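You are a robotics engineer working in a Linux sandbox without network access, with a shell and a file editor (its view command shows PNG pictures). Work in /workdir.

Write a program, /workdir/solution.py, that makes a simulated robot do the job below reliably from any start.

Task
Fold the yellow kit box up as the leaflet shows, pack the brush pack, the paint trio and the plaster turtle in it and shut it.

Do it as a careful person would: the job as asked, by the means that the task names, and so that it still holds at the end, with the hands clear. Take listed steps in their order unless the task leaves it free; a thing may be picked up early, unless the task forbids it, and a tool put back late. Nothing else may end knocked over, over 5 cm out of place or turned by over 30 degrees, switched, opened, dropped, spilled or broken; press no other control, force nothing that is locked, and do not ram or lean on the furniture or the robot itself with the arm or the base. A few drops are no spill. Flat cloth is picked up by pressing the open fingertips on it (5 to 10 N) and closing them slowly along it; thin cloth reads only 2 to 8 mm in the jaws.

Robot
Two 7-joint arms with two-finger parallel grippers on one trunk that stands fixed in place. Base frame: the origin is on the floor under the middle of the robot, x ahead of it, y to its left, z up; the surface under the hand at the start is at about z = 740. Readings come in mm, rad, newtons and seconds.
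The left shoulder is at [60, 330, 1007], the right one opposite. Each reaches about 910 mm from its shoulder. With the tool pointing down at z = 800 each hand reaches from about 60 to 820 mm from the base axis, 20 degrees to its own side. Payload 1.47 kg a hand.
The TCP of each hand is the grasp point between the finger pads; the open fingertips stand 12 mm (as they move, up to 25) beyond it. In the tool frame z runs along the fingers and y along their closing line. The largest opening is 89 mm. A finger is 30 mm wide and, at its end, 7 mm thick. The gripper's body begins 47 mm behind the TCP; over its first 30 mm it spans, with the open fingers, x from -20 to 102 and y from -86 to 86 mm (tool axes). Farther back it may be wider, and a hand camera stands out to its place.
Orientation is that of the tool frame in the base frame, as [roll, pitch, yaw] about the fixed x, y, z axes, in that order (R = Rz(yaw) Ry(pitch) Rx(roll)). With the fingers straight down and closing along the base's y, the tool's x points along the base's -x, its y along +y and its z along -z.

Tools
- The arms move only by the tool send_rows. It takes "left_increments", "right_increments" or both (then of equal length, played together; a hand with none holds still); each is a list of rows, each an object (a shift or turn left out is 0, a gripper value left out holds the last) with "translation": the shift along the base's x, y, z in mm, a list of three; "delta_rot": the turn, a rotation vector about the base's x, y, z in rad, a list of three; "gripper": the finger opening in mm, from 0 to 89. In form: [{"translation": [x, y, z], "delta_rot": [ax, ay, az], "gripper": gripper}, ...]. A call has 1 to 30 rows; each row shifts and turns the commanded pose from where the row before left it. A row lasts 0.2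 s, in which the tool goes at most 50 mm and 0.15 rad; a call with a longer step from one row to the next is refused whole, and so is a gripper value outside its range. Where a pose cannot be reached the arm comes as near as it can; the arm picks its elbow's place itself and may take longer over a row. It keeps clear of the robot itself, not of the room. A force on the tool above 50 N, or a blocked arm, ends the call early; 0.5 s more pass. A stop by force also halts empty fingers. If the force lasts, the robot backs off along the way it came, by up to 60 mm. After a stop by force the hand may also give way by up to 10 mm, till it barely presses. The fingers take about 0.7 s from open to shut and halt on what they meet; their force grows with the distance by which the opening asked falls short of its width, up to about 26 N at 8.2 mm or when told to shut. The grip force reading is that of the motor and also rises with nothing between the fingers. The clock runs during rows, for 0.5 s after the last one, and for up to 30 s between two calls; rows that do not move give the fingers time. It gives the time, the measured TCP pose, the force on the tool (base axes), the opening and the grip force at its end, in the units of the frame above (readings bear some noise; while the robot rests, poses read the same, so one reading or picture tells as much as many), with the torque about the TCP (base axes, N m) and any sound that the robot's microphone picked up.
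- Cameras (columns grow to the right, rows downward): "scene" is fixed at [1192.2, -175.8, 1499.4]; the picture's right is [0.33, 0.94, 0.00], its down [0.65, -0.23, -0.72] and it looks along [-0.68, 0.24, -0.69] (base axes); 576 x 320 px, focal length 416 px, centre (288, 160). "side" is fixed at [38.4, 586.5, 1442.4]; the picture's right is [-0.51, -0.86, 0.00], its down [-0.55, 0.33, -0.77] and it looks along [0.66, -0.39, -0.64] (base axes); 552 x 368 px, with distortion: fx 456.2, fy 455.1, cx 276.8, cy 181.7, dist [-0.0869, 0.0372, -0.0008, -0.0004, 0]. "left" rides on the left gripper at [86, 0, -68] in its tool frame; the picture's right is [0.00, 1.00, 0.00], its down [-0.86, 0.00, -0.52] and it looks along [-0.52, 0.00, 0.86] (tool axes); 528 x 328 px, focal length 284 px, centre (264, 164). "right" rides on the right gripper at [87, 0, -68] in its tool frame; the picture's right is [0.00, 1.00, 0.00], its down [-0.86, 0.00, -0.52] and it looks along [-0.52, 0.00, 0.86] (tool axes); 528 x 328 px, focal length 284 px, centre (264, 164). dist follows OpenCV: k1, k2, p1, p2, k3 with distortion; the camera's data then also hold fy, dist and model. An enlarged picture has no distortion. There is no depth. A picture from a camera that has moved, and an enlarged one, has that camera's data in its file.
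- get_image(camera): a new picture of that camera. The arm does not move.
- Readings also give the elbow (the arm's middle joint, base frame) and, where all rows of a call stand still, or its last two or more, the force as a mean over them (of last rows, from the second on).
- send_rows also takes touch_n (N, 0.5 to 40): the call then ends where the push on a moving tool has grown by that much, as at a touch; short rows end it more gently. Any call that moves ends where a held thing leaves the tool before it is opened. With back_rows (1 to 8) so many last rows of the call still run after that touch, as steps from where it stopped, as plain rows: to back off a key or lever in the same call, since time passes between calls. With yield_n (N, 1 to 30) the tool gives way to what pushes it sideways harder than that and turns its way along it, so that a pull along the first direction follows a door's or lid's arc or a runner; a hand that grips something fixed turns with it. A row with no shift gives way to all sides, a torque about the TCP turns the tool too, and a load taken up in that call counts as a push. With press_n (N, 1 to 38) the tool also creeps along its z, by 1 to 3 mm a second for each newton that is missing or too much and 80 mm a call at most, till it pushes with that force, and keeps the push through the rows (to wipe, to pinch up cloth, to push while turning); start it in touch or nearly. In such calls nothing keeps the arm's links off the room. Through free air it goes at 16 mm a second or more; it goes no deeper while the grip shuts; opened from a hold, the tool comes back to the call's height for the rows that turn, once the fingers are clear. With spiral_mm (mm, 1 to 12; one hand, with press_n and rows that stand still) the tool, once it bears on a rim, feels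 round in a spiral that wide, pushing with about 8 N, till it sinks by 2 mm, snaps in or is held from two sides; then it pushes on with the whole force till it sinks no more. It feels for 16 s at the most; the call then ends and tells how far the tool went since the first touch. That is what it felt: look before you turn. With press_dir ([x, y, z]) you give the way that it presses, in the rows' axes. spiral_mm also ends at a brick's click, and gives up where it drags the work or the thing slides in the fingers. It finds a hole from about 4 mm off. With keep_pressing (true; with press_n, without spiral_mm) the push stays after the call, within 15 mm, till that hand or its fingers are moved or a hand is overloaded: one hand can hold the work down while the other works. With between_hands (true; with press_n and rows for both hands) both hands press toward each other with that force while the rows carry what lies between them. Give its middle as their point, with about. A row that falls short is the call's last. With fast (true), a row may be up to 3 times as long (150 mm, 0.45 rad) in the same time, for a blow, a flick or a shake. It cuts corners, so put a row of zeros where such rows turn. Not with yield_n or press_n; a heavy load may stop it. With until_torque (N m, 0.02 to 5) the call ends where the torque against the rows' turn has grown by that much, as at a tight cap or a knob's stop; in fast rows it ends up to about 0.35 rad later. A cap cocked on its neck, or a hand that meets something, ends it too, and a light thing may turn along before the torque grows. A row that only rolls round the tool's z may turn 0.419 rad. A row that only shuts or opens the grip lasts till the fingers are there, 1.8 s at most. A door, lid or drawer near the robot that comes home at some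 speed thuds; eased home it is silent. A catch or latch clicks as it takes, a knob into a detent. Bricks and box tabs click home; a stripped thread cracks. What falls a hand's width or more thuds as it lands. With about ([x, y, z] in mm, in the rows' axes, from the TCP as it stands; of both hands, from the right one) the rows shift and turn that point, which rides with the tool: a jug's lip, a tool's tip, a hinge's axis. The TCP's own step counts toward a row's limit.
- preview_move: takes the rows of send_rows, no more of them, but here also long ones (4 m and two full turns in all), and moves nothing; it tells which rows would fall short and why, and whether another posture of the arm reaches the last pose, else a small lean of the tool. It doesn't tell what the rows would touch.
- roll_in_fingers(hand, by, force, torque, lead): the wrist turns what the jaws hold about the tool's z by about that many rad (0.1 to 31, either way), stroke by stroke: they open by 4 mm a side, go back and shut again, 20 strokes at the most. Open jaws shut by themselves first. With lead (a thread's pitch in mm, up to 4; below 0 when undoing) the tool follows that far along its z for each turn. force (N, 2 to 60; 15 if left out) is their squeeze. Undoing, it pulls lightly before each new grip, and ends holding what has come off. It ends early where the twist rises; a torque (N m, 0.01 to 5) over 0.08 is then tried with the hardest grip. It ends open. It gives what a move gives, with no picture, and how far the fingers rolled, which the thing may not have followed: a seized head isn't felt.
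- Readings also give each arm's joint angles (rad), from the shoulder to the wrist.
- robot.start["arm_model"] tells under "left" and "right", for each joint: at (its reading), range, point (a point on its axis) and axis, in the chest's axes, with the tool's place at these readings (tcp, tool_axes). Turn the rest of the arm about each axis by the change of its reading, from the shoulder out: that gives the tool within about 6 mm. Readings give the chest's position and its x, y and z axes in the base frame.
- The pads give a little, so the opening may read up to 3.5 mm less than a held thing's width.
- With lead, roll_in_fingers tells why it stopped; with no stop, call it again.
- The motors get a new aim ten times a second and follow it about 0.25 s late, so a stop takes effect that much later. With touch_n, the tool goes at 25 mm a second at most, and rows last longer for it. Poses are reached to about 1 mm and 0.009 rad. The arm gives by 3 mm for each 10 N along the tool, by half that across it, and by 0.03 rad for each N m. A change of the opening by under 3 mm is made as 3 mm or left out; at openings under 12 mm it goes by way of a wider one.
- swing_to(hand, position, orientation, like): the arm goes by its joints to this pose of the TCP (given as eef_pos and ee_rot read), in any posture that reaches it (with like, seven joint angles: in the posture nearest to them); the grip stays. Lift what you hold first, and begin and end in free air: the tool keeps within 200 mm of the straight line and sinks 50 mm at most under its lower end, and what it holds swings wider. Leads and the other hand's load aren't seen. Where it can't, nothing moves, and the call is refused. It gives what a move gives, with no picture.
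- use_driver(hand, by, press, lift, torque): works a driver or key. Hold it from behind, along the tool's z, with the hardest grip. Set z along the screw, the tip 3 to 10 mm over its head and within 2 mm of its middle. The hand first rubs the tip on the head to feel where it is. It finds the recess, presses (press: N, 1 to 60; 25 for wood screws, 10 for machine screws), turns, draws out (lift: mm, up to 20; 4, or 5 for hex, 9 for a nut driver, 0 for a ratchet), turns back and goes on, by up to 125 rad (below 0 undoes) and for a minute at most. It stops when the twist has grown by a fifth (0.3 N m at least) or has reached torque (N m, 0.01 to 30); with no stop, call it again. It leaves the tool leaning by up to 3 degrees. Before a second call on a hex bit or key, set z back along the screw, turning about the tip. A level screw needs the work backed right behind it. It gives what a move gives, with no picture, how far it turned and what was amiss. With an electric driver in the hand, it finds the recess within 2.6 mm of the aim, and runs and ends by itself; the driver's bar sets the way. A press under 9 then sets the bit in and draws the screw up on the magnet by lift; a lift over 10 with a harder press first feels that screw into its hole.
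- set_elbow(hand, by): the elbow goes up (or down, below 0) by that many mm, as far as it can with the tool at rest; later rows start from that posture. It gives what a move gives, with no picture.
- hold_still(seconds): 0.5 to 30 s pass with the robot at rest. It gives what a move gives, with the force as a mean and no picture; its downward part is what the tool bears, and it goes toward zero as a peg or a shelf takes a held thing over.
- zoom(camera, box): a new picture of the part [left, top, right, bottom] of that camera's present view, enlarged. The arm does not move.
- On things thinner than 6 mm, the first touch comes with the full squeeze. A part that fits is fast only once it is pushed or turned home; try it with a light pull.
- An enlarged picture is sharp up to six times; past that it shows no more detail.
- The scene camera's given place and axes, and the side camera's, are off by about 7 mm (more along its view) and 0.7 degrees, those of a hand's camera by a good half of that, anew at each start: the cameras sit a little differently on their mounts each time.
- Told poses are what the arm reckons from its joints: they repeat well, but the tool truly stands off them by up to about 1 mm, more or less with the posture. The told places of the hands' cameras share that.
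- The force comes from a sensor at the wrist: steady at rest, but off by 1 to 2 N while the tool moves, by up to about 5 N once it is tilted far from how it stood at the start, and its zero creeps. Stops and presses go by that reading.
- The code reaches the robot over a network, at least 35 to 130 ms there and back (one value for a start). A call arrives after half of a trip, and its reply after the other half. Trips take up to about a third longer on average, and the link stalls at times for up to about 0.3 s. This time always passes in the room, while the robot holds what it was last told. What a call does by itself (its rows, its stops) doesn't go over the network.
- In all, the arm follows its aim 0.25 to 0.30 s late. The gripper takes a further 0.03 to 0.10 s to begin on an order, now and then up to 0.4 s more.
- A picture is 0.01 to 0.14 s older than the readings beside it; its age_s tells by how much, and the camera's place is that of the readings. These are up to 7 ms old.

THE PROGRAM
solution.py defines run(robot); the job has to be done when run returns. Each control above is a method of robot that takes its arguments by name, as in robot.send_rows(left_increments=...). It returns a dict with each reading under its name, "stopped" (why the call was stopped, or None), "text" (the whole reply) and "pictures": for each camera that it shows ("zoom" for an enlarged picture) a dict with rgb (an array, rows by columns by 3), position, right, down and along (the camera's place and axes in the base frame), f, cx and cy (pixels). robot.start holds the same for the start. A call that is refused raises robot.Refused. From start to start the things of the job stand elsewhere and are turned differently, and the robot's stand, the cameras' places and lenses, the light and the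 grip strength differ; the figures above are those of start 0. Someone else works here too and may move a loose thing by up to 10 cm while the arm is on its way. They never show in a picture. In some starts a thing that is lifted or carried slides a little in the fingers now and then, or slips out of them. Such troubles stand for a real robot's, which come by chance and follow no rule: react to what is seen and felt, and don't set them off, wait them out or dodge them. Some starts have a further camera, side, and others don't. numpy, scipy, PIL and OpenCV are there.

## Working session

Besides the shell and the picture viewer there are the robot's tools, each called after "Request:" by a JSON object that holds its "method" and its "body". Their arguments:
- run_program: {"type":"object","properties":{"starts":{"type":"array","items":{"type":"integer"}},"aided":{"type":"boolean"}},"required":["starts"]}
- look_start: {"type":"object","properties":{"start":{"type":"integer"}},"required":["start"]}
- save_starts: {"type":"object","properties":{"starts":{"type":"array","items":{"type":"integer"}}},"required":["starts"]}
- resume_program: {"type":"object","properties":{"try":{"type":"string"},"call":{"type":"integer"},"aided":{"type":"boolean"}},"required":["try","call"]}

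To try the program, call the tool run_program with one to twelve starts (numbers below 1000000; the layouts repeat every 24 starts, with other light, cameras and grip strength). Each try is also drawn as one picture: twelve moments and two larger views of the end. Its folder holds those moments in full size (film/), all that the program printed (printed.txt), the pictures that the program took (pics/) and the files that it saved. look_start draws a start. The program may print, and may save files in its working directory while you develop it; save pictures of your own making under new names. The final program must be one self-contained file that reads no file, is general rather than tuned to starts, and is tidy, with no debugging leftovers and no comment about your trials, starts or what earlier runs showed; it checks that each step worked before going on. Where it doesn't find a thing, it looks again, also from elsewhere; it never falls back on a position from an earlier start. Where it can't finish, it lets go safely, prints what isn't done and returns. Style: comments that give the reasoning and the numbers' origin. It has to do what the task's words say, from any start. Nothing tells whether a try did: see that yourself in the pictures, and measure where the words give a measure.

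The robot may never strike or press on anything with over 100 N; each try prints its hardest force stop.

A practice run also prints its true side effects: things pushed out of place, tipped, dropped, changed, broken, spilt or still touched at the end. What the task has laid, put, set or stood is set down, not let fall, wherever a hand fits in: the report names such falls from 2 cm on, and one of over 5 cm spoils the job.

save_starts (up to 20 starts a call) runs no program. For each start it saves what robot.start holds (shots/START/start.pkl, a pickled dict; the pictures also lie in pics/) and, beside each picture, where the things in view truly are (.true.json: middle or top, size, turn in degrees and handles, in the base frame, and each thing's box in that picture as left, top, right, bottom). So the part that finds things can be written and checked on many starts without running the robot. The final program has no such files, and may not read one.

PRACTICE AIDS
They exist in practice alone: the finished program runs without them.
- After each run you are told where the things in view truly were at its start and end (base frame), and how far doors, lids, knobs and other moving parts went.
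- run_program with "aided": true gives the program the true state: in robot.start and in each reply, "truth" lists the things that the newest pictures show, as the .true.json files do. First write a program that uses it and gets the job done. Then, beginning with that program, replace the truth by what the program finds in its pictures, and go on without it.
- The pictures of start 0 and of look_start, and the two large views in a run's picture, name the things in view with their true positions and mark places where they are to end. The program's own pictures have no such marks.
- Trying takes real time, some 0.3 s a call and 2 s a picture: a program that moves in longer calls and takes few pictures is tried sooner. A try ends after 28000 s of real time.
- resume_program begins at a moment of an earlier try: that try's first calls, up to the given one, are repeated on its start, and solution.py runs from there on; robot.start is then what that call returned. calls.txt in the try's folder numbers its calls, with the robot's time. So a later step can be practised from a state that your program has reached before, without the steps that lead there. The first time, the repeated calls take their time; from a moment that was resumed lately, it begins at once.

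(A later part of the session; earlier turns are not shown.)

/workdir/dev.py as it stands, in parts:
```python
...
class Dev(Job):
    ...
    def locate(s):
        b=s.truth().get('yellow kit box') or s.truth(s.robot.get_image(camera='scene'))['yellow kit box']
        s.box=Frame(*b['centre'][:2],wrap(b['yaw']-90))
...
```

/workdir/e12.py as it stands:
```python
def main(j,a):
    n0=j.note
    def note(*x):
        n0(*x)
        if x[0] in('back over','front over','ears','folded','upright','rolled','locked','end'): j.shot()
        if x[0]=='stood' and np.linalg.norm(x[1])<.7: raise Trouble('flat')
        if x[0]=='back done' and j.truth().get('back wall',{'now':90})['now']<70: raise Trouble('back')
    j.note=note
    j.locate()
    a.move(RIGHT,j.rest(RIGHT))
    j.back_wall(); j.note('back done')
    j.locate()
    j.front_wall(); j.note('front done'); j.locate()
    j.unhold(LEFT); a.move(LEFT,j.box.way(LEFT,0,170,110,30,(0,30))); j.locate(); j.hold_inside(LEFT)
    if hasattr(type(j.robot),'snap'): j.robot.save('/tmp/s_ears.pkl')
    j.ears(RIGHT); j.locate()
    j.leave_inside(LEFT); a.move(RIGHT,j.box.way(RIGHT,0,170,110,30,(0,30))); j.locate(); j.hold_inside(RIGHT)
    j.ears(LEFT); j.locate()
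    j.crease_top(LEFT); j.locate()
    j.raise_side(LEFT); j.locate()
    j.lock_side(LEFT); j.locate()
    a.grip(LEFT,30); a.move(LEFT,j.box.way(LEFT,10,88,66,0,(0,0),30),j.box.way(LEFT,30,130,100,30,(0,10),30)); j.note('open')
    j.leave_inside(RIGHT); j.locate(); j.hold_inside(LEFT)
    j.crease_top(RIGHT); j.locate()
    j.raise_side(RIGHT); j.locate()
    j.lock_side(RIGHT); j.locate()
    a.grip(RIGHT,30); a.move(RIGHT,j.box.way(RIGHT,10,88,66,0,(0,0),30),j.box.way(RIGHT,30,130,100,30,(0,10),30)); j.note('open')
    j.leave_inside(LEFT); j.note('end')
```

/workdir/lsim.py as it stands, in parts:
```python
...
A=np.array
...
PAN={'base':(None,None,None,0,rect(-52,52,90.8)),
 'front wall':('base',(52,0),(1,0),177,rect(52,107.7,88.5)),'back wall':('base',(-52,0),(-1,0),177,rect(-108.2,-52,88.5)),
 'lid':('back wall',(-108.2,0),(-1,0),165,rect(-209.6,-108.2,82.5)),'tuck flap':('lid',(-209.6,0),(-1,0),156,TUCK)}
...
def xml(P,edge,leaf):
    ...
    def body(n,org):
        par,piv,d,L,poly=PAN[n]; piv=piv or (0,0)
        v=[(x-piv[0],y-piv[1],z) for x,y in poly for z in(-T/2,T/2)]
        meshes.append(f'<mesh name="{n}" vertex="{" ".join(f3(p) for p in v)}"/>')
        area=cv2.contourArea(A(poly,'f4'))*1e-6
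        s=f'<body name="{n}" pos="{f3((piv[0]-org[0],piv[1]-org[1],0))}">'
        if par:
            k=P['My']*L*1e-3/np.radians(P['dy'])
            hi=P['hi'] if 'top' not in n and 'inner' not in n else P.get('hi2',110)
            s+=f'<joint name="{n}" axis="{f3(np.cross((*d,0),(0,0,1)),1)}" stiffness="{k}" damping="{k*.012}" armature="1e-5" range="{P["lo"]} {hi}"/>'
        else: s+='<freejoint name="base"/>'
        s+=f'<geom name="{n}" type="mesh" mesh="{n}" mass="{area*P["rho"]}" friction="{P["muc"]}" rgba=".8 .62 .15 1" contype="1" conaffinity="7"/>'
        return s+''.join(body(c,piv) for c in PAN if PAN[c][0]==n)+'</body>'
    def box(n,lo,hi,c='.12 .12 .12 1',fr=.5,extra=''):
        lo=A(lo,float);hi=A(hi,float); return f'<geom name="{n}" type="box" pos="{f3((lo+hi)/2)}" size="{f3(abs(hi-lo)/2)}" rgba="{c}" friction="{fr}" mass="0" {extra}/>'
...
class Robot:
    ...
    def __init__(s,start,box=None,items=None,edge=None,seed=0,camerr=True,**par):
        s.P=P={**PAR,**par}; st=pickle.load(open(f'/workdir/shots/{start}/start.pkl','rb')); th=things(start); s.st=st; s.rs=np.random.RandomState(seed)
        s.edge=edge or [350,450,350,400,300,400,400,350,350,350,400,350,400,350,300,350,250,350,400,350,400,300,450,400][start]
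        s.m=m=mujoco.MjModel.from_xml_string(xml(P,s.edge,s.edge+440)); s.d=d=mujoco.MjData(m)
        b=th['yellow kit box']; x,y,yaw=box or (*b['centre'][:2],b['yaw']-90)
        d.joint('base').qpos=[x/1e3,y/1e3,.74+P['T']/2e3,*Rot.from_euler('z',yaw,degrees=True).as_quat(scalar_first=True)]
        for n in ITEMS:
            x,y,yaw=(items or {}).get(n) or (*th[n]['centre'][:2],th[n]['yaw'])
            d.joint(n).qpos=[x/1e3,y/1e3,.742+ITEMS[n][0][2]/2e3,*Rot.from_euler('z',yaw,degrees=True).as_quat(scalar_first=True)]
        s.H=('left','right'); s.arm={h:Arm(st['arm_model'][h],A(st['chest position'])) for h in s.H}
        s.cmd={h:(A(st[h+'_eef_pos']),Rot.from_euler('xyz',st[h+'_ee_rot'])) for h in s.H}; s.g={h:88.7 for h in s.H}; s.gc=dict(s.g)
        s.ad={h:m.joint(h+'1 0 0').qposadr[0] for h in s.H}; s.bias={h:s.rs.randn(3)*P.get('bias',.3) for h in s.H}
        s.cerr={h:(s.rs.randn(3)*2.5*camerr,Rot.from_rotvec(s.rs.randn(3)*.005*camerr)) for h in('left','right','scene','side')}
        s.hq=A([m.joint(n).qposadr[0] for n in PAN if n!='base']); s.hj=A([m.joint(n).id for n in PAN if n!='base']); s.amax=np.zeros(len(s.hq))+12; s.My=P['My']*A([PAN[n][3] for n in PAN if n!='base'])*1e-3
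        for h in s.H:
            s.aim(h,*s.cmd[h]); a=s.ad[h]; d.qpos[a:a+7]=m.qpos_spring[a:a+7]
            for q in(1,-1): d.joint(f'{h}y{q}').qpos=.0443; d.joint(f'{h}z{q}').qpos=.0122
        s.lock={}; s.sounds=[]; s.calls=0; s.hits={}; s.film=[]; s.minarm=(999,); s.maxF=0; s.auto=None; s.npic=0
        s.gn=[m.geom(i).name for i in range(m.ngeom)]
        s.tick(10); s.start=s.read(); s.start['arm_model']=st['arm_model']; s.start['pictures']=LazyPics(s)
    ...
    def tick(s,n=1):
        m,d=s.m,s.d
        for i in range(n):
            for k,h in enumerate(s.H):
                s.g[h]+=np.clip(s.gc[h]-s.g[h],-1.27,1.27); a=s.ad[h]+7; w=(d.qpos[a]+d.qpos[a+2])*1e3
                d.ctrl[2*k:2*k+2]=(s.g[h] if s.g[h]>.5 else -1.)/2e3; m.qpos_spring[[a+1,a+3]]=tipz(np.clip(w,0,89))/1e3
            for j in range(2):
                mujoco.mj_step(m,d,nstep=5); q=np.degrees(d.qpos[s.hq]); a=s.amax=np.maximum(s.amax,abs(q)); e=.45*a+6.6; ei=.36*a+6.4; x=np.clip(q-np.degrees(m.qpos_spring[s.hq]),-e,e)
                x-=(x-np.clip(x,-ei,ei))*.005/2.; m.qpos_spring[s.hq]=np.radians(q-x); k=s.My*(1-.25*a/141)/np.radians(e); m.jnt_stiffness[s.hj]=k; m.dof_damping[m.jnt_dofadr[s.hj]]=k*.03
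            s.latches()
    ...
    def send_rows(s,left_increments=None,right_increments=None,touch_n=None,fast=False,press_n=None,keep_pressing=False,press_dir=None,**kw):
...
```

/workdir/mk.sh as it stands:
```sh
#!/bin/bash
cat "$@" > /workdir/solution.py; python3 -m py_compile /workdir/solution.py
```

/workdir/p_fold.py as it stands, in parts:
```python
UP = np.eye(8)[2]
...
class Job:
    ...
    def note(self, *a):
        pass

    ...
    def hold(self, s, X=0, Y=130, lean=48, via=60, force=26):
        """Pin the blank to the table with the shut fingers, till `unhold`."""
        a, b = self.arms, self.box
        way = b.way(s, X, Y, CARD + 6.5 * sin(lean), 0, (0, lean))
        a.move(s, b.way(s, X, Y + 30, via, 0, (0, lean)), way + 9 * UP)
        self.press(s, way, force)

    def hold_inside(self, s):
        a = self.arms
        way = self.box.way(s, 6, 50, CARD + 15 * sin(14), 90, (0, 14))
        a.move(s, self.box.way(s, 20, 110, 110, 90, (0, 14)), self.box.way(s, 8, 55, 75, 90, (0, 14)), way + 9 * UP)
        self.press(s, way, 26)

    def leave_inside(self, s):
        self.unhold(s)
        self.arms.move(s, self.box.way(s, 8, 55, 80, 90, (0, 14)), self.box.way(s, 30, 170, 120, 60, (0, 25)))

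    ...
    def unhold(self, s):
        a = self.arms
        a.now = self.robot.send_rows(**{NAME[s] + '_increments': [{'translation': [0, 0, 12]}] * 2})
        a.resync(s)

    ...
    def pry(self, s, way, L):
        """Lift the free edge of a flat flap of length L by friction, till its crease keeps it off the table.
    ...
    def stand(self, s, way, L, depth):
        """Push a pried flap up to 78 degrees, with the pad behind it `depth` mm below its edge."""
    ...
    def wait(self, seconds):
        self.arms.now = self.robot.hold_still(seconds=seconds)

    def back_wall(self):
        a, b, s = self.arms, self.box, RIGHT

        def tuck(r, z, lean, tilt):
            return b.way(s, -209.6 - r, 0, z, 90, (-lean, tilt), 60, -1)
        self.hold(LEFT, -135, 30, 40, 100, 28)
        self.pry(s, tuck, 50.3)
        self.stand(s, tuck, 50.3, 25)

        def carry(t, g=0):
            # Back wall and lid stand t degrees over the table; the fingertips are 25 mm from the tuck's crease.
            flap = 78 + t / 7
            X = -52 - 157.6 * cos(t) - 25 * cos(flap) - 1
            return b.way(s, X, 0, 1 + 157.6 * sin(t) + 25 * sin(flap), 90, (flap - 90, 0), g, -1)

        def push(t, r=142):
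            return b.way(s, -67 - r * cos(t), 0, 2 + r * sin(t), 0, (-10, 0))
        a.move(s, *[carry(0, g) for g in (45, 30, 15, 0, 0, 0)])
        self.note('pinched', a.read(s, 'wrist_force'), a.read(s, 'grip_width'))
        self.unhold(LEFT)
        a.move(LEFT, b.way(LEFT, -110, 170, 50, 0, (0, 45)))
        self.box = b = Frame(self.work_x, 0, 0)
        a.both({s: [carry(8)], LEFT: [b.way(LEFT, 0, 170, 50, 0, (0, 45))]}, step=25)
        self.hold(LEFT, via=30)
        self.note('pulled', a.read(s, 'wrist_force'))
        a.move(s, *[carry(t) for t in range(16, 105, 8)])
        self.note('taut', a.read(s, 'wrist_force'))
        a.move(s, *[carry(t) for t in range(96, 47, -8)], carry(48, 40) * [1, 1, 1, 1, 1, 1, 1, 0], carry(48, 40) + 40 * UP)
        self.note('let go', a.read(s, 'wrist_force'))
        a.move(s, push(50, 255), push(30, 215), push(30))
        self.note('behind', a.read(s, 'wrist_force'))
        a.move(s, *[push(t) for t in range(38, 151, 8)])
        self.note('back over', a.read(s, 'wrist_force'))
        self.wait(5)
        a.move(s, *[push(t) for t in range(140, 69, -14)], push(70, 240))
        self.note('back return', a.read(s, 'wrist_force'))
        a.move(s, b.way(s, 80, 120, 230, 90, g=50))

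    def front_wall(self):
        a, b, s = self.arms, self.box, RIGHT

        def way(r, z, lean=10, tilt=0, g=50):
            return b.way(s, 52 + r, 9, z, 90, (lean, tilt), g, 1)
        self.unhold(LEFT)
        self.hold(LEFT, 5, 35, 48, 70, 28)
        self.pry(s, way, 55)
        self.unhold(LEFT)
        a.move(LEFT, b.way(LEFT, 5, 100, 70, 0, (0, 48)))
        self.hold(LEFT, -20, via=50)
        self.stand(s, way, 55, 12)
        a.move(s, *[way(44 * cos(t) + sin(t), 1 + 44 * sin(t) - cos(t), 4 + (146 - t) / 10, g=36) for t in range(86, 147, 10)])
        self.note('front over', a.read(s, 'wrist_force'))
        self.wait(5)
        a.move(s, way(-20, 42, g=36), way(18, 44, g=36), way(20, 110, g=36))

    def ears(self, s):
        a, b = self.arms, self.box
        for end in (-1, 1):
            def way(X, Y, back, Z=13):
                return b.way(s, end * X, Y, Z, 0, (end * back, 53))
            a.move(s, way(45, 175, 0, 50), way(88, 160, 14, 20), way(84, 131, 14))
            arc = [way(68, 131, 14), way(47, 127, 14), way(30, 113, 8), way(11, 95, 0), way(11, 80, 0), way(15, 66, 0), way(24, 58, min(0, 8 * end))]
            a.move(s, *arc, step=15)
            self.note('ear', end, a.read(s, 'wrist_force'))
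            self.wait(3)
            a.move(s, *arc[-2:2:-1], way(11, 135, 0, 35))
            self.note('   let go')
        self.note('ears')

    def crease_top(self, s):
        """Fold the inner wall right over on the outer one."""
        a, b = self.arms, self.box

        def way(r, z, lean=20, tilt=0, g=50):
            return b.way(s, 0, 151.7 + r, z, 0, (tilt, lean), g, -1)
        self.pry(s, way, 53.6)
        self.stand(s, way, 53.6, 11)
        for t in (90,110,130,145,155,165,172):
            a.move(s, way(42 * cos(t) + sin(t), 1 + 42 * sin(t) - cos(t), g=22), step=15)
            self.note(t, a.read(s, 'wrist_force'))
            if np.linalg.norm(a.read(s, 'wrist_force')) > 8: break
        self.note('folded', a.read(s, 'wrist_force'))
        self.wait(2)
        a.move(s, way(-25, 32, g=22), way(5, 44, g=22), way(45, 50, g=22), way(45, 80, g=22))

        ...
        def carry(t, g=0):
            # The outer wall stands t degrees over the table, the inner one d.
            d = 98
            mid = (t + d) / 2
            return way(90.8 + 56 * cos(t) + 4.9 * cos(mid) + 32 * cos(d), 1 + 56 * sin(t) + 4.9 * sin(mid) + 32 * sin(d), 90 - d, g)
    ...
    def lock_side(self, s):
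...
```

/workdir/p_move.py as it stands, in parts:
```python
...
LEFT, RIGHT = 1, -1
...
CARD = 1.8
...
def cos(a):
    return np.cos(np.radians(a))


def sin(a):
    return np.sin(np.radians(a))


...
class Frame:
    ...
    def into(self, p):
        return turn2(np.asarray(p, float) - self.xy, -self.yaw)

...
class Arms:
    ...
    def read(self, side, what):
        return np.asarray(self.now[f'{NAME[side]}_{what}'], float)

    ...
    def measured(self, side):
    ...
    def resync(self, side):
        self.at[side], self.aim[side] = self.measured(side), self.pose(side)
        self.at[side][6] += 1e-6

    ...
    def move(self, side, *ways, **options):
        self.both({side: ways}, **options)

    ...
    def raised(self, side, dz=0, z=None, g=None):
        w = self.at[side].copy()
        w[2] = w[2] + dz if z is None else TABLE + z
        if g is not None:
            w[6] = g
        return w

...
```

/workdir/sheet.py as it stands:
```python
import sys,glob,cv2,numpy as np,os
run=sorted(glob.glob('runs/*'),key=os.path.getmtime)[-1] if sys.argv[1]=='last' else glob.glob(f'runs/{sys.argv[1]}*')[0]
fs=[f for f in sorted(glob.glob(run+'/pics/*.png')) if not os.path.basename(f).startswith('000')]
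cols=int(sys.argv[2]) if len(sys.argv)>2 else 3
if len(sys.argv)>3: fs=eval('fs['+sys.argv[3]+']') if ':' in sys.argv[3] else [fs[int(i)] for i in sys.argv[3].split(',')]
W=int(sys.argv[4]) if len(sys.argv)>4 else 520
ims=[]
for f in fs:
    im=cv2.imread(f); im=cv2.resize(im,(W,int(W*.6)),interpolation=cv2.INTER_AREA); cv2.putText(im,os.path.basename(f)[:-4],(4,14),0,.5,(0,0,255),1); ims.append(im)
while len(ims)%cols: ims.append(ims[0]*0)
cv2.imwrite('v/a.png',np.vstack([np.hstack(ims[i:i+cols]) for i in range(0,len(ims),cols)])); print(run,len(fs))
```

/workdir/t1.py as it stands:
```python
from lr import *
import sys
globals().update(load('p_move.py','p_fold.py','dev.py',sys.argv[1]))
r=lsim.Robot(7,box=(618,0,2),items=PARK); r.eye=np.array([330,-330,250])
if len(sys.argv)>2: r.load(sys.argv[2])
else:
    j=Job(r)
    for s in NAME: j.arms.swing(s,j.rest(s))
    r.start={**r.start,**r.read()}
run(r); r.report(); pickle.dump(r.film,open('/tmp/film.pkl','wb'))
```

```bash
cd /workdir; grep -v shot runs/033_start17/printed.txt | sed -n '9,60p' | cut -c1-150; python3 sheet.py last 4 -12: 400
```

```text
59 taut [-1.  -1.5  1.4] | B=99 RT=3 Lid=7 Tk=-13 box=510,0,0,0,0
62 let go [-0.3 -0.2 -0.1] | B=41 RT=3 Tk=14 box=510,0,0,0,0
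66 behind [-2.4 -0.9  2. ] | B=36 RT=2 Tk=43 box=510,1,0,0,0
70 back over [-0.9 -0.1  0.9] | RBe=-3 B=141 RT=2 Lid=14 Tk=14 box=511,1,0,0,0
78 back return [-0.1 -0.6 -0.5] | B=81 RT=2 Tk=14 box=511,1,0,0,0
81 back done | B=80 RT=2 Tk=14 box=511,1,0,0,0
86 hold [-3.9  0.6 31.5] [-0.6 -0.4  0.2] | B=79 box=508,2,0,0,0
89 down 1.2552733759231387 [-0.1 -0.5  3.4] | B=79 box=508,2,0,0,0
90 at edge -2.127825514199003 [ 3.9 -0.4  3.4] | B=79 box=508,2,0,0,0
92 lifting [ 4.9 -0.5  3.1] | F=54 B=79 box=508,2,0,0,0
100 hold [-2.5 -1.1 28.7] [-0.3  0.3 -0.1] | F=22 B=78 RT=2 box=505,4,0,0,0
103 stood [ 6.5 -0.9  8. ] | F=65 B=78 RT=2 box=505,4,0,0,0
105 front over [ 0.4 -1.2  3.3] | RFe=-2 F=139 B=78 RT=2 box=505,4,0,0,0
112 front done | F=81 B=78 RT=2 Tk=14 box=505,4,0,0,0
120 hold [-6.3  0.8 29.8] [ 0.9 -0.7  0.2] | F=81 B=78 Tk=14 box=504,5,0,0,0
127 ear -1 [ 0.4 -0.2 -0.5] | LBe=153 F=81 B=73 box=504,5,0,0,0
132    let go | LBe=88 F=81 B=73 box=504,5,0,0,0
137 ear 1 [-0.8 -0.5 -0.7] | LFe=153 LBe=88 F=74 B=73 box=504,5,0,0,0
142    let go | LFe=87 LBe=88 F=74 B=73 box=504,5,0,0,0
142 ears | LFe=87 LBe=88 F=74 B=73 box=504,5,0,0,0
152 hold [-4.6 -0.9 29.4] [0.  0.1 0.1] | LFe=87 LBe=88 F=74 B=73 box=503,7,0,0,0
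158 ear -1 [ 0.4  0.1 -0.3] | LFe=87 LBe=88 RBe=155 F=74 B=73 box=503,7,0,1,0
164    let go | LFe=87 LBe=88 RBe=88 F=74 B=73 box=503,7,0,1,0
169 ear 1 [-0.3  0.  -0.3] | LFe=87 RFe=153 LBe=88 RBe=88 F=77 B=73 box=503,7,0,1,0
175    let go | LFe=87 RFe=87 LBe=88 RBe=88 F=76 B=73 box=503,7,0,1,0
175 ears | LFe=87 RFe=87 LBe=88 RBe=88 F=76 B=73 box=503,7,0,1,0
179 down 0.995319289949748 [-1.1 -0.1  4.1] | LFe=87 RFe=87 LBe=88 RBe=88 F=76 B=73 box=503,7,0,1,0
180 at edge -0.9080231831078223 [-0.2  5.6  3.3] | LFe=87 RFe=87 LBe=88 RBe=88 F=76 B=73 box=503,7,0,1,0
182 lifting [-2.1  4.9  5.8] | LFe=87 RFe=87 LBe=88 RBe=88 F=76 B=73 RT=8 RI=48 box=503,6,0,1,0
187 stood [0.1 0.7 0.2] | LFe=87 RFe=87 LBe=88 RBe=88 F=76 B=73 RO=8 RT=12 RI=52 box=503,6,0,1,0
188 90 [-0.2  1.2  0.4] | LFe=87 RFe=87 LBe=88 RBe=88 F=76 B=73 RO=8 RT=12 RI=63 box=503,6,0,1,0
190 110 [-0.5  1.1 -0.1] | LFe=87 RFe=87 LBe=88 RBe=88 F=76 B=73 RO=8 RT=12 RI=89 box=503,6,0,1,0
191 130 [0.7 0.9 0.6] | LFe=87 RFe=87 LBe=88 RBe=88 F=76 B=73 RO=6 RT=11 RI=117 box=503,6,0,1,0
193 145 [-0.2  0.9  0.1] | LFe=87 RFe=87 LBe=88 RBe=88 F=76 B=73 RO=3 RT=9 RI=136 box=503,6,0,1,0
194 155 [0.3 0.8 0.4] | LFe=87 RFe=90 LBe=88 RBe=90 F=76 B=73 RT=8 RI=147 box=503,6,0,1,0
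195 165 [ 1.  -0.2  1.4] | LFe=87 RFe=93 LBe=88 RBe=94 F=76 B=73 RT=11 RI=156 box=503,6,0,1,0
196 172 [0.4 0.4 1.5] | LFe=87 RFe=95 LBe=88 RBe=95 F=76 B=73 RT=21 RI=156 box=503,6,0,1,0
196 folded [0.4 0.4 1.5] | LFe=87 RFe=95 LBe=88 RBe=95 F=76 B=73 RT=21 RI=156 box=503,6,0,1,0
203 straddle [ 0.8 -0.5  0.3] | LFe=87 RFe=87 LBe=88 RBe=88 F=76 B=73 RT=5 RI=72 box=504,6,0,1,0
205 pinched [0.2 1.8 2.3] 2.0 | LFe=87 RFe=87 LBe=88 RBe=88 F=76 B=73 RT=6 RI=92 box=504,6,0,1,0
207 outer up [-1.8  4.1  4.8] | LFe=87 RFe=87 LBe=88 RBe=88 F=76 B=73 RO=58 RT=5 RI=37 box=503,6,0,1,0
210 let go | LFe=87 RFe=87 LBe=88 RBe=88 F=76 B=73 RT=6 RI=67 box=503,6,0,1,0
213 behind [-0.1  0.2 -0.4] | LFe=87 RFe=87 LBe=88 RBe=88 F=76 B=73 RO=25 RT=6 RI=67 box=504,6,0,1,0
216 upright [0.  0.7 0.2] | LFe=87 RFe=88 LBe=88 RBe=88 F=76 B=73 RO=87 RT=6 RI=68 box=504,6,0,1,0
217 narrow [ 0.   0.9 -0.1] | LFe=87 RFe=88 LBe=88 RBe=89 F=75 B=72 RO=86 RT=7 RI=73 box=504,6,0,1,0
resume 5
resume 1
222 rolled [ 1.9 -0.3 -0.1] | LFe=87 RFe=90 LBe=88 RBe=90 F=75 B=73 RO=90 RT=22 RI=120 box=504,6,0,1,0
224 locked [-1.1 -6.5  6.4] 20.4 | LFe=87 RFe=90 LBe=88 RBe=89 F=76 B=73 RO=90 RT=34 RI=119 box=504,6,0,1,0
227 open | LFe=87 RFe=87 LBe=88 F=76 B=74 RO=47 RT=13 RI=86 box=504,6,0,1,0
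236 hold [-6.6  0.8 29.9] [ 0.1 -1.2  0.4] | LFe=87 RFe=87 RBe=86 F=76 B=73 RO=40 RT=15 RI=97 box=500,4,0,0,0
240 down 1.2067434444272749 [-2.9 -0.6  5.4] | LFe=87 RFe=87 RBe=86 F=76 B=73 RO=40 RT=15 RI=97 box=500,4,0,0,0
runs/033_start17 12
```

View /workdir/v/a.png

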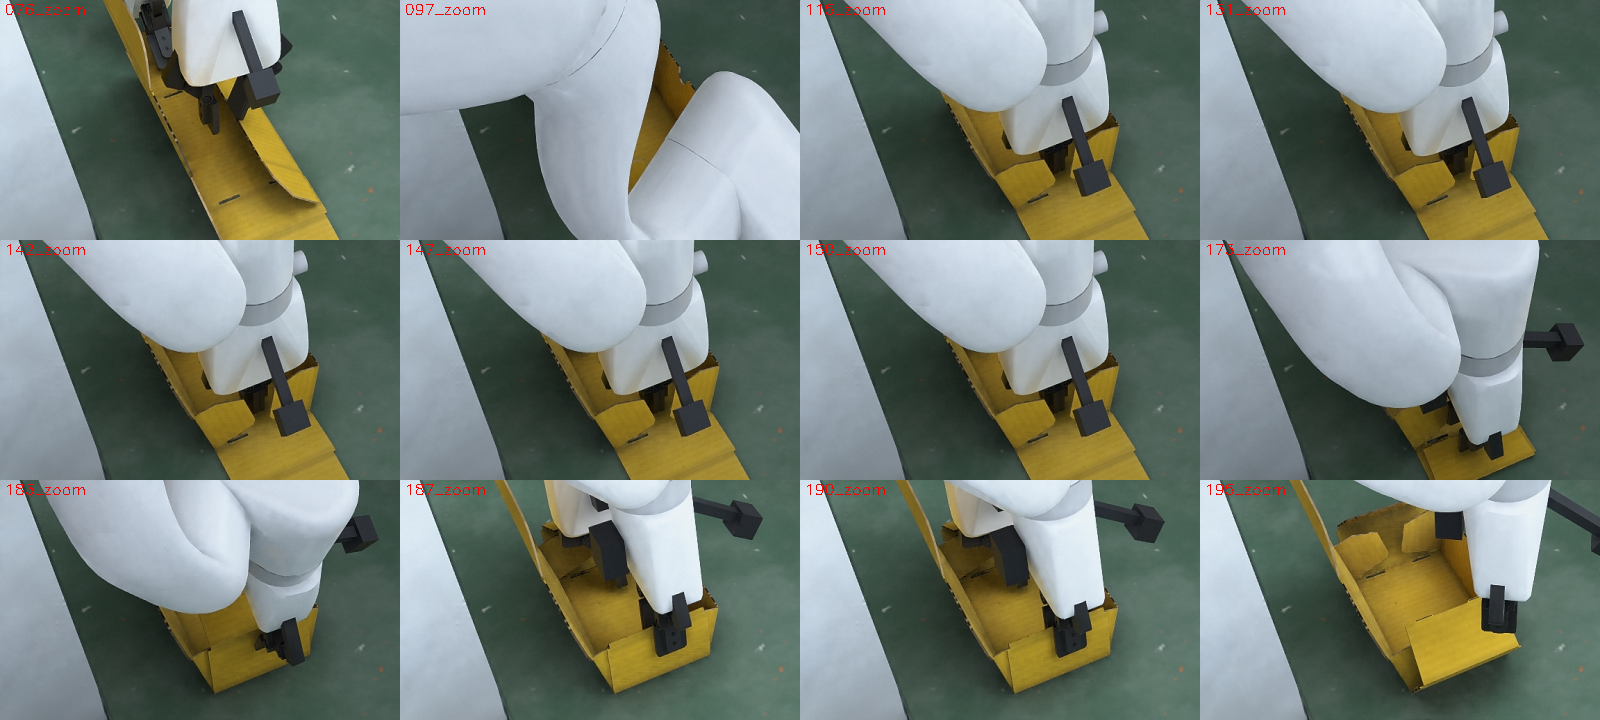

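```bash
cd /workdir
sed -n '34,41p;52,62p' runs/033_start17/calls.txt | tr '\n' ';'
cat > e13.py <<'E'
def main(j,a):
    j.locate(); b=j.box; s=RIGHT
    a.at[s][6]=36; a.at[s][3]=-90; a.at[s][7]=-1; a.resync(s)
    def way(r, z, lean=4, g=36): return b.way(s, 52 + r, 9, z, 90, (lean, 0), g, 1)
    def arc(t,r=44): return way(r * cos(t) + sin(t), 1 + r * sin(t) - cos(t))
    j.note('start',a.at[s],arc(146),a.read(RIGHT,'wrist_force'))
    def release():
        a.move(s,*[arc(t) for t in (135,120,105,95,85,75,65)],step=15); j.note('rest')
    for F in (8,15,22,30):
        a.move(s,*[arc(t) for t in (90,110,130,144)])
        a.now=j.robot.send_rows(right_increments=[{}]*10,press_n=F,press_dir=[-.25,0,-.97]); a.resync(s); j.note('press',F,a.read(s,'wrist_force'),b.into(a.at[s][:2]),a.at[s][2]-740)
        j.wait(4); j.note('held',a.read(s,'wrist_force'))
        release()
    j.wait(10); j.note('later')
    a.move(s,way(20,44,g=60),way(44,44,g=60),way(52,44,g=60)); j.note('pull',a.read(s,'wrist_force'))
    a.move(s,way(60,44,g=60)); j.note('pull')
    a.move(s,way(66,44,g=60)); j.note('pull')
    a.move(s,way(72,44,g=60)); j.note('pull',a.read(s,'wrist_force'))
    a.move(s,way(40,44,g=60),step=10); j.note('free')
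    for t in (95,100,110):
        a.move(s,arc(t),step=10); j.note('push',t)
        a.move(s,arc(70),step=10); j.note('free')
E
./mk.sh p_move.py p_fold.py dev.py e13.py; grep -n "10[45]\.. s" runs/033_start17/calls.txt
```

```text
34 62.2 s send_rows;35 66.2 s send_rows;36 69.8 s send_rows;37 69.8 s get_image;38 69.9 s zoom;39 75.5 s hold_still;40 77.9 s send_rows;41 80.9 s send_rows;52 96.1 s send_rows;53 97.5 s send_rows;54 98.5 s send_rows;55 99.9 s send_rows;56 102.7 s send_rows;57 104.7 s send_rows;58 104.7 s zoom;59 110.3 s hold_still;60 111.7 s send_rows;61 112.7 s send_rows;62 114.3 s send_rows;57:57 104.7 s send_rows
58:58 104.7 s zoom
```

Request:
{"method": "resume_program", "body": {"try": "033_start17", "call": 57, "aided": true}}

```text
start 17: the program ran to its end; ended at 176 s after 30 calls; force stops 0; side effects: kit box right side is still touched; picture: runs/034_start17/film.png
truly, at the start (base frame, mm): yellow kit box middle [646.0, -32.0, 741.0], turned 113.0 degrees; brush pack middle [734.0, -356.0, 748.0], turned -97.0 degrees; yellow kit box inside top [643.0, -33.0, 742.0], turned 113.0 degrees; paint trio middle [621.0, -321.0, 749.0], turned 135.0 degrees; plaster turtle middle [585.0, 272.0, 749.0], turned 16.0 degrees; yellow kit box right inner wall middle [577.0, 133.0, 741.0], turned to 0.0 degrees (shut 90.0, open 0.0); yellow kit box left lid wing middle [539.0, -189.0, 741.0], turned to 0.0 degrees (shut 90.0, open 0.0); yellow kit box tuck flap middle [430.0, -123.0, 741.0], turned to -0.0 degrees (shut 90.0, open 0.0); yellow kit box right back ear middle [531.0, 40.0, 741.0], turned to 0.0 degrees (shut 90.0, open 0.0); yellow kit box right lid wing middle [459.0, 1.0, 741.0], turned to 0.0 degrees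 (shut 90.0, open 0.0); yellow kit box right wall top middle [588.0, 106.0, 741.0], turned to 0.0 degrees (shut 90.0, open 0.0); yellow kit box lid middle [500.0, -94.0, 741.0], turned to -0.0 degrees (shut 90.0, open 0.0); yellow kit box right outer wall middle [600.0, 78.0, 741.0], turned to -0.0 degrees (shut 90.0, open 0.0); yellow kit box left back ear middle [618.0, -164.0, 741.0], turned to 0.0 degrees (shut 90.0, open 0.0); yellow kit box back wall middle [573.0, -63.0, 741.0], turned to -0.0 degrees (shut 90.0, open 0.0); yellow kit box right front ear middle [675.0, 101.0, 741.0], turned to -0.0 degrees (shut 90.0, open 0.0)
truly, at the end (base frame, mm): yellow kit box middle [507.0, 5.0, 741.0], turned 90.0 degrees; brush pack middle [734.0, -356.0, 748.0], turned -97.0 degrees; yellow kit box inside top [503.0, 5.0, 742.0], turned 90.0 degrees; paint trio middle [621.0, -321.0, 749.0], turned 135.0 degrees; plaster turtle middle [585.0, 272.0, 749.0], turned 16.0 degrees; yellow kit box right wall top middle [506.0, 154.0, 741.0], turned to 2.7 degrees (shut 90.0, open 0.0); yellow kit box right outer wall middle [506.0, 124.0, 741.0], turned to -0.2 degrees (shut 90.0, open 0.0); yellow kit box front wall middle [556.0, 5.0, 769.0], turned to 96.7 degrees (shut 90.0, open 0.0); yellow kit box right inner wall middle [506.0, 184.0, 742.0], turned to -0.0 degrees (shut 90.0, open 0.0); yellow kit box right back ear middle [448.0, 115.0, 767.0], turned to -0.9 degrees (shut 90.0, open 0.0); yellow kit box right front ear middle [562.0, 115.0, 768.0], turned to -18.7 degrees (shut 90.0, open 0.0); yellow kit box left front ear middle [569.0, -102.0, 769.0], turned to -32.2 degrees (shut 90.0, open 0.0); yellow kit box right lid wing middle [432.0, 107.0, 847.0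], turned to 0.7 degrees (shut 90.0, open 0.0); yellow kit box back wall middle [449.0, 4.0, 768.0], turned to 77.7 degrees (shut 90.0, open 0.0); yellow kit box lid middle [433.0, 4.0, 846.0], turned to 0.8 degrees (shut 90.0, open 0.0); yellow kit box left outer wall middle [508.0, -114.0, 741.0], turned to 0.1 degrees (shut 90.0, open 0.0)
truly, parts that move: yellow kit box right inner wall turns from 90 (shut) to 0 (open) degrees: 0 at the start, 0 to 0 on the way, -0 at the end; yellow kit box left lid wing turns from 90 (shut) to 0 (open) degrees: 0 at the start, 0 to 0.2 on the way, 0.2 at the end; yellow kit box tuck flap turns from 90 (shut) to 0 (open) degrees: -0 at the start, -13.1 to 77.8 on the way, 13.7 at the end; yellow kit box right back ear turns from 90 (shut) to 0 (open) degrees: 0 at the start, -5.2 to 0.3 on the way, -0.9 at the end; yellow kit box right lid wing turns from 90 (shut) to 0 (open) degrees: 0 at the start, 0 to 0.8 on the way, 0.7 at the end; yellow kit box right wall top turns from 90 (shut) to 0 (open) degrees: 0 at the start, 0 to 5.6 on the way, 2.7 at the end; yellow kit box lid turns from 90 (shut) to 0 (open) degrees: -0 at the start, -0 to 14 on the way, 0.8 at the end; yellow kit box right outer wall turns from 90 (shut) to 0 (open) degrees: -0 at the start, -4.6 to 0.3 on the way, -0.2 at the end
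105 start [527.6  -8.1 768.9 -90.    3.9   0.2  36.   -1. ] [521.1  -5.  766.4 -90.    4.    0.   36.   -1. ] [ 0.4 -1.2  3.3] | RFe=-2 F=139 B=78 RT=2 box=505,4,0,0,0
109 press 8 [ 0.8 -0.7  5. ] [13.8 -8.2] 16.649536091897176 | LFe=-7 RFe=-8 F=145 B=78 RT=2 box=505,4,0,0,0
113 held [ 0.1 -0.2  4.7] | LFe=-12 RFe=-12 F=147 B=78 RT=2 box=505,4,0,0,0
115 rest | F=65 B=78 RT=2 box=505,4,0,0,0
119 press 15 [6.4 1.8 7.3] [16.4 -9. ] 6.2790440749749905 | LFe=-16 RFe=-17 F=150 B=78 RT=2 box=505,4,0,0,0
124 held [3.3 1.6 6.1] | LFe=-32 RFe=-31 F=154 B=78 RT=2 box=505,4,0,0,0
126 rest | LFe=-13 RFe=-13 F=85 B=78 RT=2 box=505,4,0,0,0
130 press 22 [ 4.2 -4.1 21.9] [ 10.3 -10.1] -0.06425260805713151 | LFe=-47 RFe=-47 F=156 B=78 RT=2 box=500,4,0,-2,0
135 held [-1.6 -5.3 21.5] | LFe=-74 RFe=-74 F=162 B=78 RT=2 box=500,4,0,-2,0
resume 3
138 rest | LFe=-37 RFe=-40 F=74 B=78 RO=-5 RT=6 box=501,4,4,-1,0
142 press 30 [-7.9 -7.4 32.9] [ 9.1 -8. ] -2.1480481550830746 | LFe=-71 RFe=-71 F=162 B=78 RT=2 box=502,4,0,-1,0
147 held [-7.7 -6.8 32.4] | LFe=-74 RFe=-74 F=162 B=78 RT=2 box=502,4,0,-1,0
resume 3
151 rest | LFe=-39 RFe=-41 F=76 B=78 RO=-4 RT=5 box=502,4,3,-1,0
161 later | LFe=-37 RFe=-41 F=77 B=78 RO=-3 RT=5 box=503,4,3,-1,0
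162 pull [-0.2 -0.4 -0.2] | LFe=-27 RFe=-19 F=80 B=78 RT=3 box=507,5,0,0,0
163 pull | LFe=-27 RFe=-19 F=80 B=78 RT=3 box=507,5,0,0,0
164 pull | LFe=-27 RFe=-19 F=80 B=78 RT=3 box=507,5,0,0,0
166 pull [-1.2  0.9 -0.5] | LFe=-27 RFe=-19 F=76 B=78 RT=3 box=507,5,1,1,0
167 free | LFe=-27 RFe=-19 F=80 B=78 RT=3 box=507,5,0,1,0
169 push 95 | LFe=-32 RFe=-19 F=97 B=78 RT=3 box=507,5,0,0,0
170 free | LFe=-32 RFe=-19 F=97 B=78 RT=3 box=507,5,0,0,0
172 push 100 | LFe=-32 RFe=-19 F=102 B=78 RT=3 box=507,5,0,0,0
173 free | LFe=-32 RFe=-19 F=97 B=78 RT=3 box=507,5,0,0,0
174 push 110 | LFe=-32 RFe=-19 F=112 B=78 RT=3 box=507,5,0,0,0
176 free | LFe=-32 RFe=-19 F=97 B=78 RT=3 box=507,5,0,0,0
```

```bash
cd /workdir
python3 - <<'E'
s=open('p_fold.py').read()
s=s.replace("self.hold(LEFT, via=30)","self.hold(LEFT, 15, via=30)").replace("b.way(LEFT, 0, 170, 50, 0, (0, 45))]}, step=25)","b.way(LEFT, 15, 170, 50, 0, (0, 45))]}, step=25)")
s=s.replace('''        a.move(s, *[push(t) for t in range(38, 151, 8)])
        self.note('back over', a.read(s, 'wrist_force'))
        self.wait(5)
        a.move(s, *[push(t) for t in range(140, 69, -14)], push(70, 240))
''','''        a.move(s, *[push(t) for t in range(38, 135, 8)], push(134, 100), push(138, 60), push(140, 44))
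        self.overbend(s, lambda t: push(t, 44))
        a.move(s, push(138, 60), push(130, 100), *[push(t) for t in range(122, 69, -13)], push(70, 240))
''')
s=s.replace("return b.way(s, -67 - r * cos(t), 0, 2 + r * sin(t), 0, (-10, 0))","return b.way(s, -67 - r * cos(t) + sin(t) * 0, 0, 1 + r * sin(t) - cos(t) - 2.6, 0, (-10, 0))")
s=s.replace("+ sin(t) * 0, 0, 1 + r * sin(t) - cos(t) - 2.6",", 0, r * sin(t) - cos(t) - 1.6")
s=s.replace('''    def back_wall(self):''','''    def overbend(self, s, way):
        """Hold a long wall at 154 degrees, whatever the arm gives; way(t) puts the fingertip on the wall at t degrees."""
        a, t = self.arms, 156
        along = way(155)[:3] - way(154)[:3]
        for _ in range(3):
            a.move(s, way(t), step=6)
            missing = (way(154)[:3] - a.measured(s)[:3]) @ along / (along @ along)
            self.note('over', missing, a.read(s, 'wrist_force'))
            if missing < 1.5:
                break
            t += min(missing, 6)
        self.wait(5)
        self.note('overbent', a.read(s, 'wrist_force'))

    def back_wall(self):''')
i=s.index("        self.stand(s, way, 55, 12)"); k=s.index("    def ears")
s=s[:i]+'''        def push(t):
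            return way(42 * cos(t) + sin(t), 1 + 42 * sin(t) - cos(t), 4, g=34, Y=32)
        self.stand(s, lambda *place: way(*place, Y=32), 55, 12)
        a.move(s, *[push(t) for t in range(90, 141, 10)])
        self.overbend(s, push)
        a.move(s, *[push(t) for t in range(140, 79, -15)], push(80) + 70 * UP)

'''+s[k:]
s=s.replace('''        def way(r, z, lean=10, tilt=0, g=50):
            return b.way(s, 52 + r, 9, z''','''        def way(r, z, lean=10, tilt=0, g=50, Y=9):
            return b.way(s, 52 + r, Y, z''')
s=s.replace("way(88, 160, 14, 20), way(84, 131, 14))","way(100, 165, 14, 20), way(98, 128, 14))")
s=s.replace("way(24, 58, min(0, 8 * end))","way(26, 57, min(0, 8 * end))")
s=s.replace('''        for t in (90,110,130,145,155,165,172):
            a.move(s, way(42 * cos(t) + sin(t), 1 + 42 * sin(t) - cos(t), g=22), step=15)
            self.note(t, a.read(s, 'wrist_force'))
            if np.linalg.norm(a.read(s, 'wrist_force')) > 8: break
''','''        a.move(s, *[way(42 * cos(t) + sin(t), 1 + 42 * sin(t) - cos(t), g=22) for t in (90, 110, 130, 145, 160, 172)], step=15)
''')
open('p_fold.py','w').write(s)
s=open('e12.py').read()
i=s.index("    j.lock_side(LEFT)")
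s=s[:i]+"    j.lock_side(LEFT)\n    print(a.now['text'])\n"
s=s.replace("'back over','front over','ears','folded','upright','rolled','locked','end'","'back done','locked'")
open('e12.py','w').write(s)
E
python3 t1.py e12.py | cut -c1-190 | sed -n '11,40p;$p'; ./mk.sh p_move.py p_fold.py dev.py e12.py
```

```text
42 behind [ 0.   0.1 -0.1] | B=46 Tk=29 box=510,-4,0,0,0.1
46 over 3.692189141754608 [-8.9 -2.4 14.8] | LBe=-9 RBe=-9 B=150 Tk=29 box=511,-4,-0,0,0.0
47 over 2.493859934185342 [-11.7  -4.   21.7] | LBe=-12 RBe=-12 B=151 Tk=29 box=511,-4,-0,0,0.0
48 over -6.042439861700175 [-1.6  0.2  5.6] | LBe=-70 RBe=-70 B=160 Tk=29 box=512,-4,-0,0,0.1
53 overbent [-0.4  0.4  5.1] | LBe=-71 RBe=-71 B=160 Tk=29 box=512,-4,0,1,0.1
56 back return [-0.1  0.  -0. ] | LBe=-38 RBe=-38 B=97 Tk=28 box=512,-4,0,1,0.1
58 back done | LBe=-38 RBe=-38 B=97 Tk=28 box=512,-5,0,1,0.1
63 hold [-3.4  3.5 31.5] [ 0.5 -0.5 -1.7] | LBe=-38 RBe=-38 B=97 Tk=28 box=499,-32,0,4,0.1
65 down 0.7396329221727456 [-2.1 -0.9  6.4] | LBe=-38 RBe=-38 B=97 Tk=28 box=499,-32,-0,4,0.1
67 at edge -1.968070672724906 [3.4 0.1 6.6] | LBe=-38 RBe=-38 B=97 Tk=28 box=499,-32,0,4,0.1
69 lifting [-0.1 -0.1 -0. ] | LBe=-38 RBe=-38 B=97 Tk=28 box=499,-32,0,4,0.1
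75 hold [-1.2  1.3 27.1] [ 0.8 -1.4 -1.8] | LBe=-38 RBe=-38 B=97 Tk=28 box=498,-31,0,4,0.1
78 stood [-0.1  0.1 -0.1] | LBe=-38 RBe=-38 B=97 Tk=28 box=498,-32,0,4,0.2
ERR ['main:470', 'front_wall:358', 'stand:289', 'note:463'] Trouble('flat')
t=78 calls=44 pics=0 maxF=35 minarm=(np.float64(36.02642843265737), 'fing', 'fing', 12) hits= {('right body', 'tuck flap'): np.float64(0.2), ('left lump', 'right lid wing'): np.float64(31.2)
t=78 calls=44 pics=0 maxF=35 minarm=(np.float64(36.02642843265737), 'fing', 'fing', 12) hits= {('right body', 'tuck flap'): np.float64(0.2), ('left lump', 'right lid wing'): np.float64(31.2)
```

```bash
cd /workdir; python3 - <<'E'
s=open('lsim.py').read()
s=s.replace('armature="1e-5" range=','armature="1e-5" frictionloss="{.062e-3*L}" solreffriction=".002 1" solimpfriction=".9999 .9999 .001" range=')
s=s.replace("e=.45*a+6.6; ei=.36*a+6.4;","e=.5*a+6; ei=.41*a+5.8;").replace("k=s.My*(1-.25*a/141)","k=s.My*(.91-.15*a/141)")
s=s.replace("hi=P['hi'] if 'top' not in n and 'inner' not in n else P.get('hi2',110)","hi=P['hi']")
s=s.replace("s.My=P['My']*A([PAN[n][3] for n in PAN if n!='base'])*1e-3","s.My=P['My']*A([PAN[n][3]*(1.05 if 'top' in n else 1) for n in PAN if n!='base'])*1e-3")
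open('lsim.py','w').write(s)
s=open('p_fold.py').read()
i=s.index("        a.move(s, push(50, 255)"); k=s.index("    def ears")
s=s[:i]+'''        a.move(s, a.raised(s, z=200))

    def pry_front(self):
        a, b, s = self.arms, self.box, RIGHT
        self.unhold(LEFT)
        self.hold(LEFT, 5, 35, 48, 70, 28)
        a.move(s, b.way(s, 90, 20, 170, 90, g=50))
        self.pry(s, lambda r, z, lean, tilt: b.way(s, 52 + r, 9, z, 90, (lean, tilt), 50, 1), 55)
        a.move(s, b.way(s, 90, 40, 150, 45))
        self.unhold(LEFT)
        a.move(LEFT, b.way(LEFT, 5, 100, 70, 0, (0, 48)))

    def long_walls(self):
        a, b, s = self.arms, self.box, RIGHT

        def push(end, t, r=44):
            # The narrow side of the shut fingers is on the wall's outside, r from its crease, beside the thumb notch.
            return b.way(s, end * (67 + r * cos(t)), 30, r * sin(t) - cos(t) - 1.6, 0, (end * 10, 0))
        self.hold(LEFT, 0, 138, via=50)
        a.move(s, push(-1, 90, 230), push(-1, 50, 255), push(-1, 30, 215), push(-1, 30, 142))
        self.note('behind', a.read(s, 'wrist_force'))
        a.move(s, *[push(-1, t, 142) for t in range(38, 135, 8)], push(-1, 134, 100), push(-1, 138, 60), push(-1, 140))
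        self.overbend(s, lambda t: push(-1, t))
        a.move(s, push(-1, 138, 60), push(-1, 130, 100), *[push(-1, t, 142) for t in range(122, 69, -13)], push(-1, 75, 250))
        self.note('back done', a.read(s, 'wrist_force'))
        a.move(s, push(1, 75, 250), push(1, 30, 75), push(1, 5, 62))
        a.move(s, *[push(1, t, r) for t, r in ((8, 52), (20, 48), (35, 45))], *[push(1, t) for t in range(50, 141, 15)], step=15)
        self.overbend(s, lambda t: push(1, t))
        a.move(s, *[push(1, t) for t in range(140, 79, -15)], push(1, 80) + 70 * UP)
        self.note('front done')

'''+s[k:]
i=s.index("        def push(t, r=142)"); k=s.index("        a.move(s, *[carry(0, g) for g in (45")
s=s[:i].rstrip()+'\n'+s[k:]
s=s.replace("way = self.box.way(s, 6, 50, CARD + 15 * sin(14), 90, (0, 14))","way = self.box.way(s, 8, 50, CARD + 15 * sin(14), 90, (4, 14))").replace("self.box.way(s, 20, 110, 110, 90, (0, 14)), self.box.way(s, 8, 55, 75, 90, (0, 14))","self.box.way(s, 20, 110, 110, 90, (4, 14)), self.box.way(s, 12, 55, 75, 90, (4, 14))").replace("self.box.way(s, 8, 55, 80, 90, (0, 14))","self.box.way(s, 12, 55, 80, 90, (4, 14))")
open('p_fold.py','w').write(s)
s=open('e12.py').read()
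s=s.replace("j.back_wall(); j.note('back done')","j.back_wall(); j.locate(); j.pry_front()").replace("j.front_wall(); j.note('front done');","j.long_walls();")
open('e12.py','w').write(s)
E
python3 t1.py e12.py | cut -c1-190 | sed -n '9,$p'; ./mk.sh p_move.py p_fold.py dev.py e12.py
```

```text
35 taut [-0.2 -2.   3.8] | B=100 Lid=6 Tk=-13 box=510,-3,0,0,0.1
38 let go [ 0.1 -0.2 -0.2] | B=41 Tk=35 box=510,-4,0,0,0.1
43 hold [-3.3  3.3 31.6] [ 0.5 -0.5 -1.7] | B=39 Tk=35 box=509,-2,-0,0,0.1
47 down 0.7390776661818563 [-2.  -1.1  6.4] | B=39 Tk=34 box=509,-2,-0,0,0.0
48 at edge -0.9674039916969832 [ 5.6 -0.3  5.6] | B=39 Tk=34 box=509,-2,-0,0,0.1
50 lifting [0. 0. 0.] | F=20 B=40 Tk=34 box=508,-3,-0,-0,0.1
58 hold [-2.4  3.6 27.2] [ 0.5 -0.8 -1.7] | F=18 B=41 Tk=34 box=507,-2,-0,0,0.0
62 behind [-0.5 -0.2  0.4] | F=17 B=42 Tk=38 box=507,-2,0,0,0.1
67 over 3.8026767087664544 [-8.4 -2.6 15.4] | LBe=-8 RBe=-8 F=18 B=150 Tk=33 box=508,-2,-0,0,0.0
67 over 2.546774657104514 [-11.6  -3.6  22.1] | LBe=-12 RBe=-12 F=18 B=151 Tk=33 box=508,-2,-0,0,0.0
68 over -5.998291829742985 [-1.4 -0.   6.1] | LBe=-69 RBe=-69 F=18 B=160 Tk=33 box=508,-2,-0,0,0.0
73 overbent [-1.2  0.3  4.9] | LBe=-71 RBe=-71 F=18 B=160 Tk=33 box=508,-2,-0,0,0.0
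76 back done [-0.  -0.   0.2] | LBe=-40 RBe=-40 F=18 B=100 Tk=33 box=508,-2,-0,0,0.0
ERR ['main:472', 'long_walls:359', 'move:148', 'both:152'] Trouble("a move was cut short (['right hand out of reach: row 6 short 19 0.00 q=[0.4 0.9 0.1 0.7 0.  1.8 0.5] p=[ 643.  -31. 1004.]
t=78 calls=46 pics=0 maxF=32 minarm=(np.float64(36.036998730262866), 'fing', 'fing', 12) hits= {('right body', 'tuck flap'): np.float64(0.2)}
```

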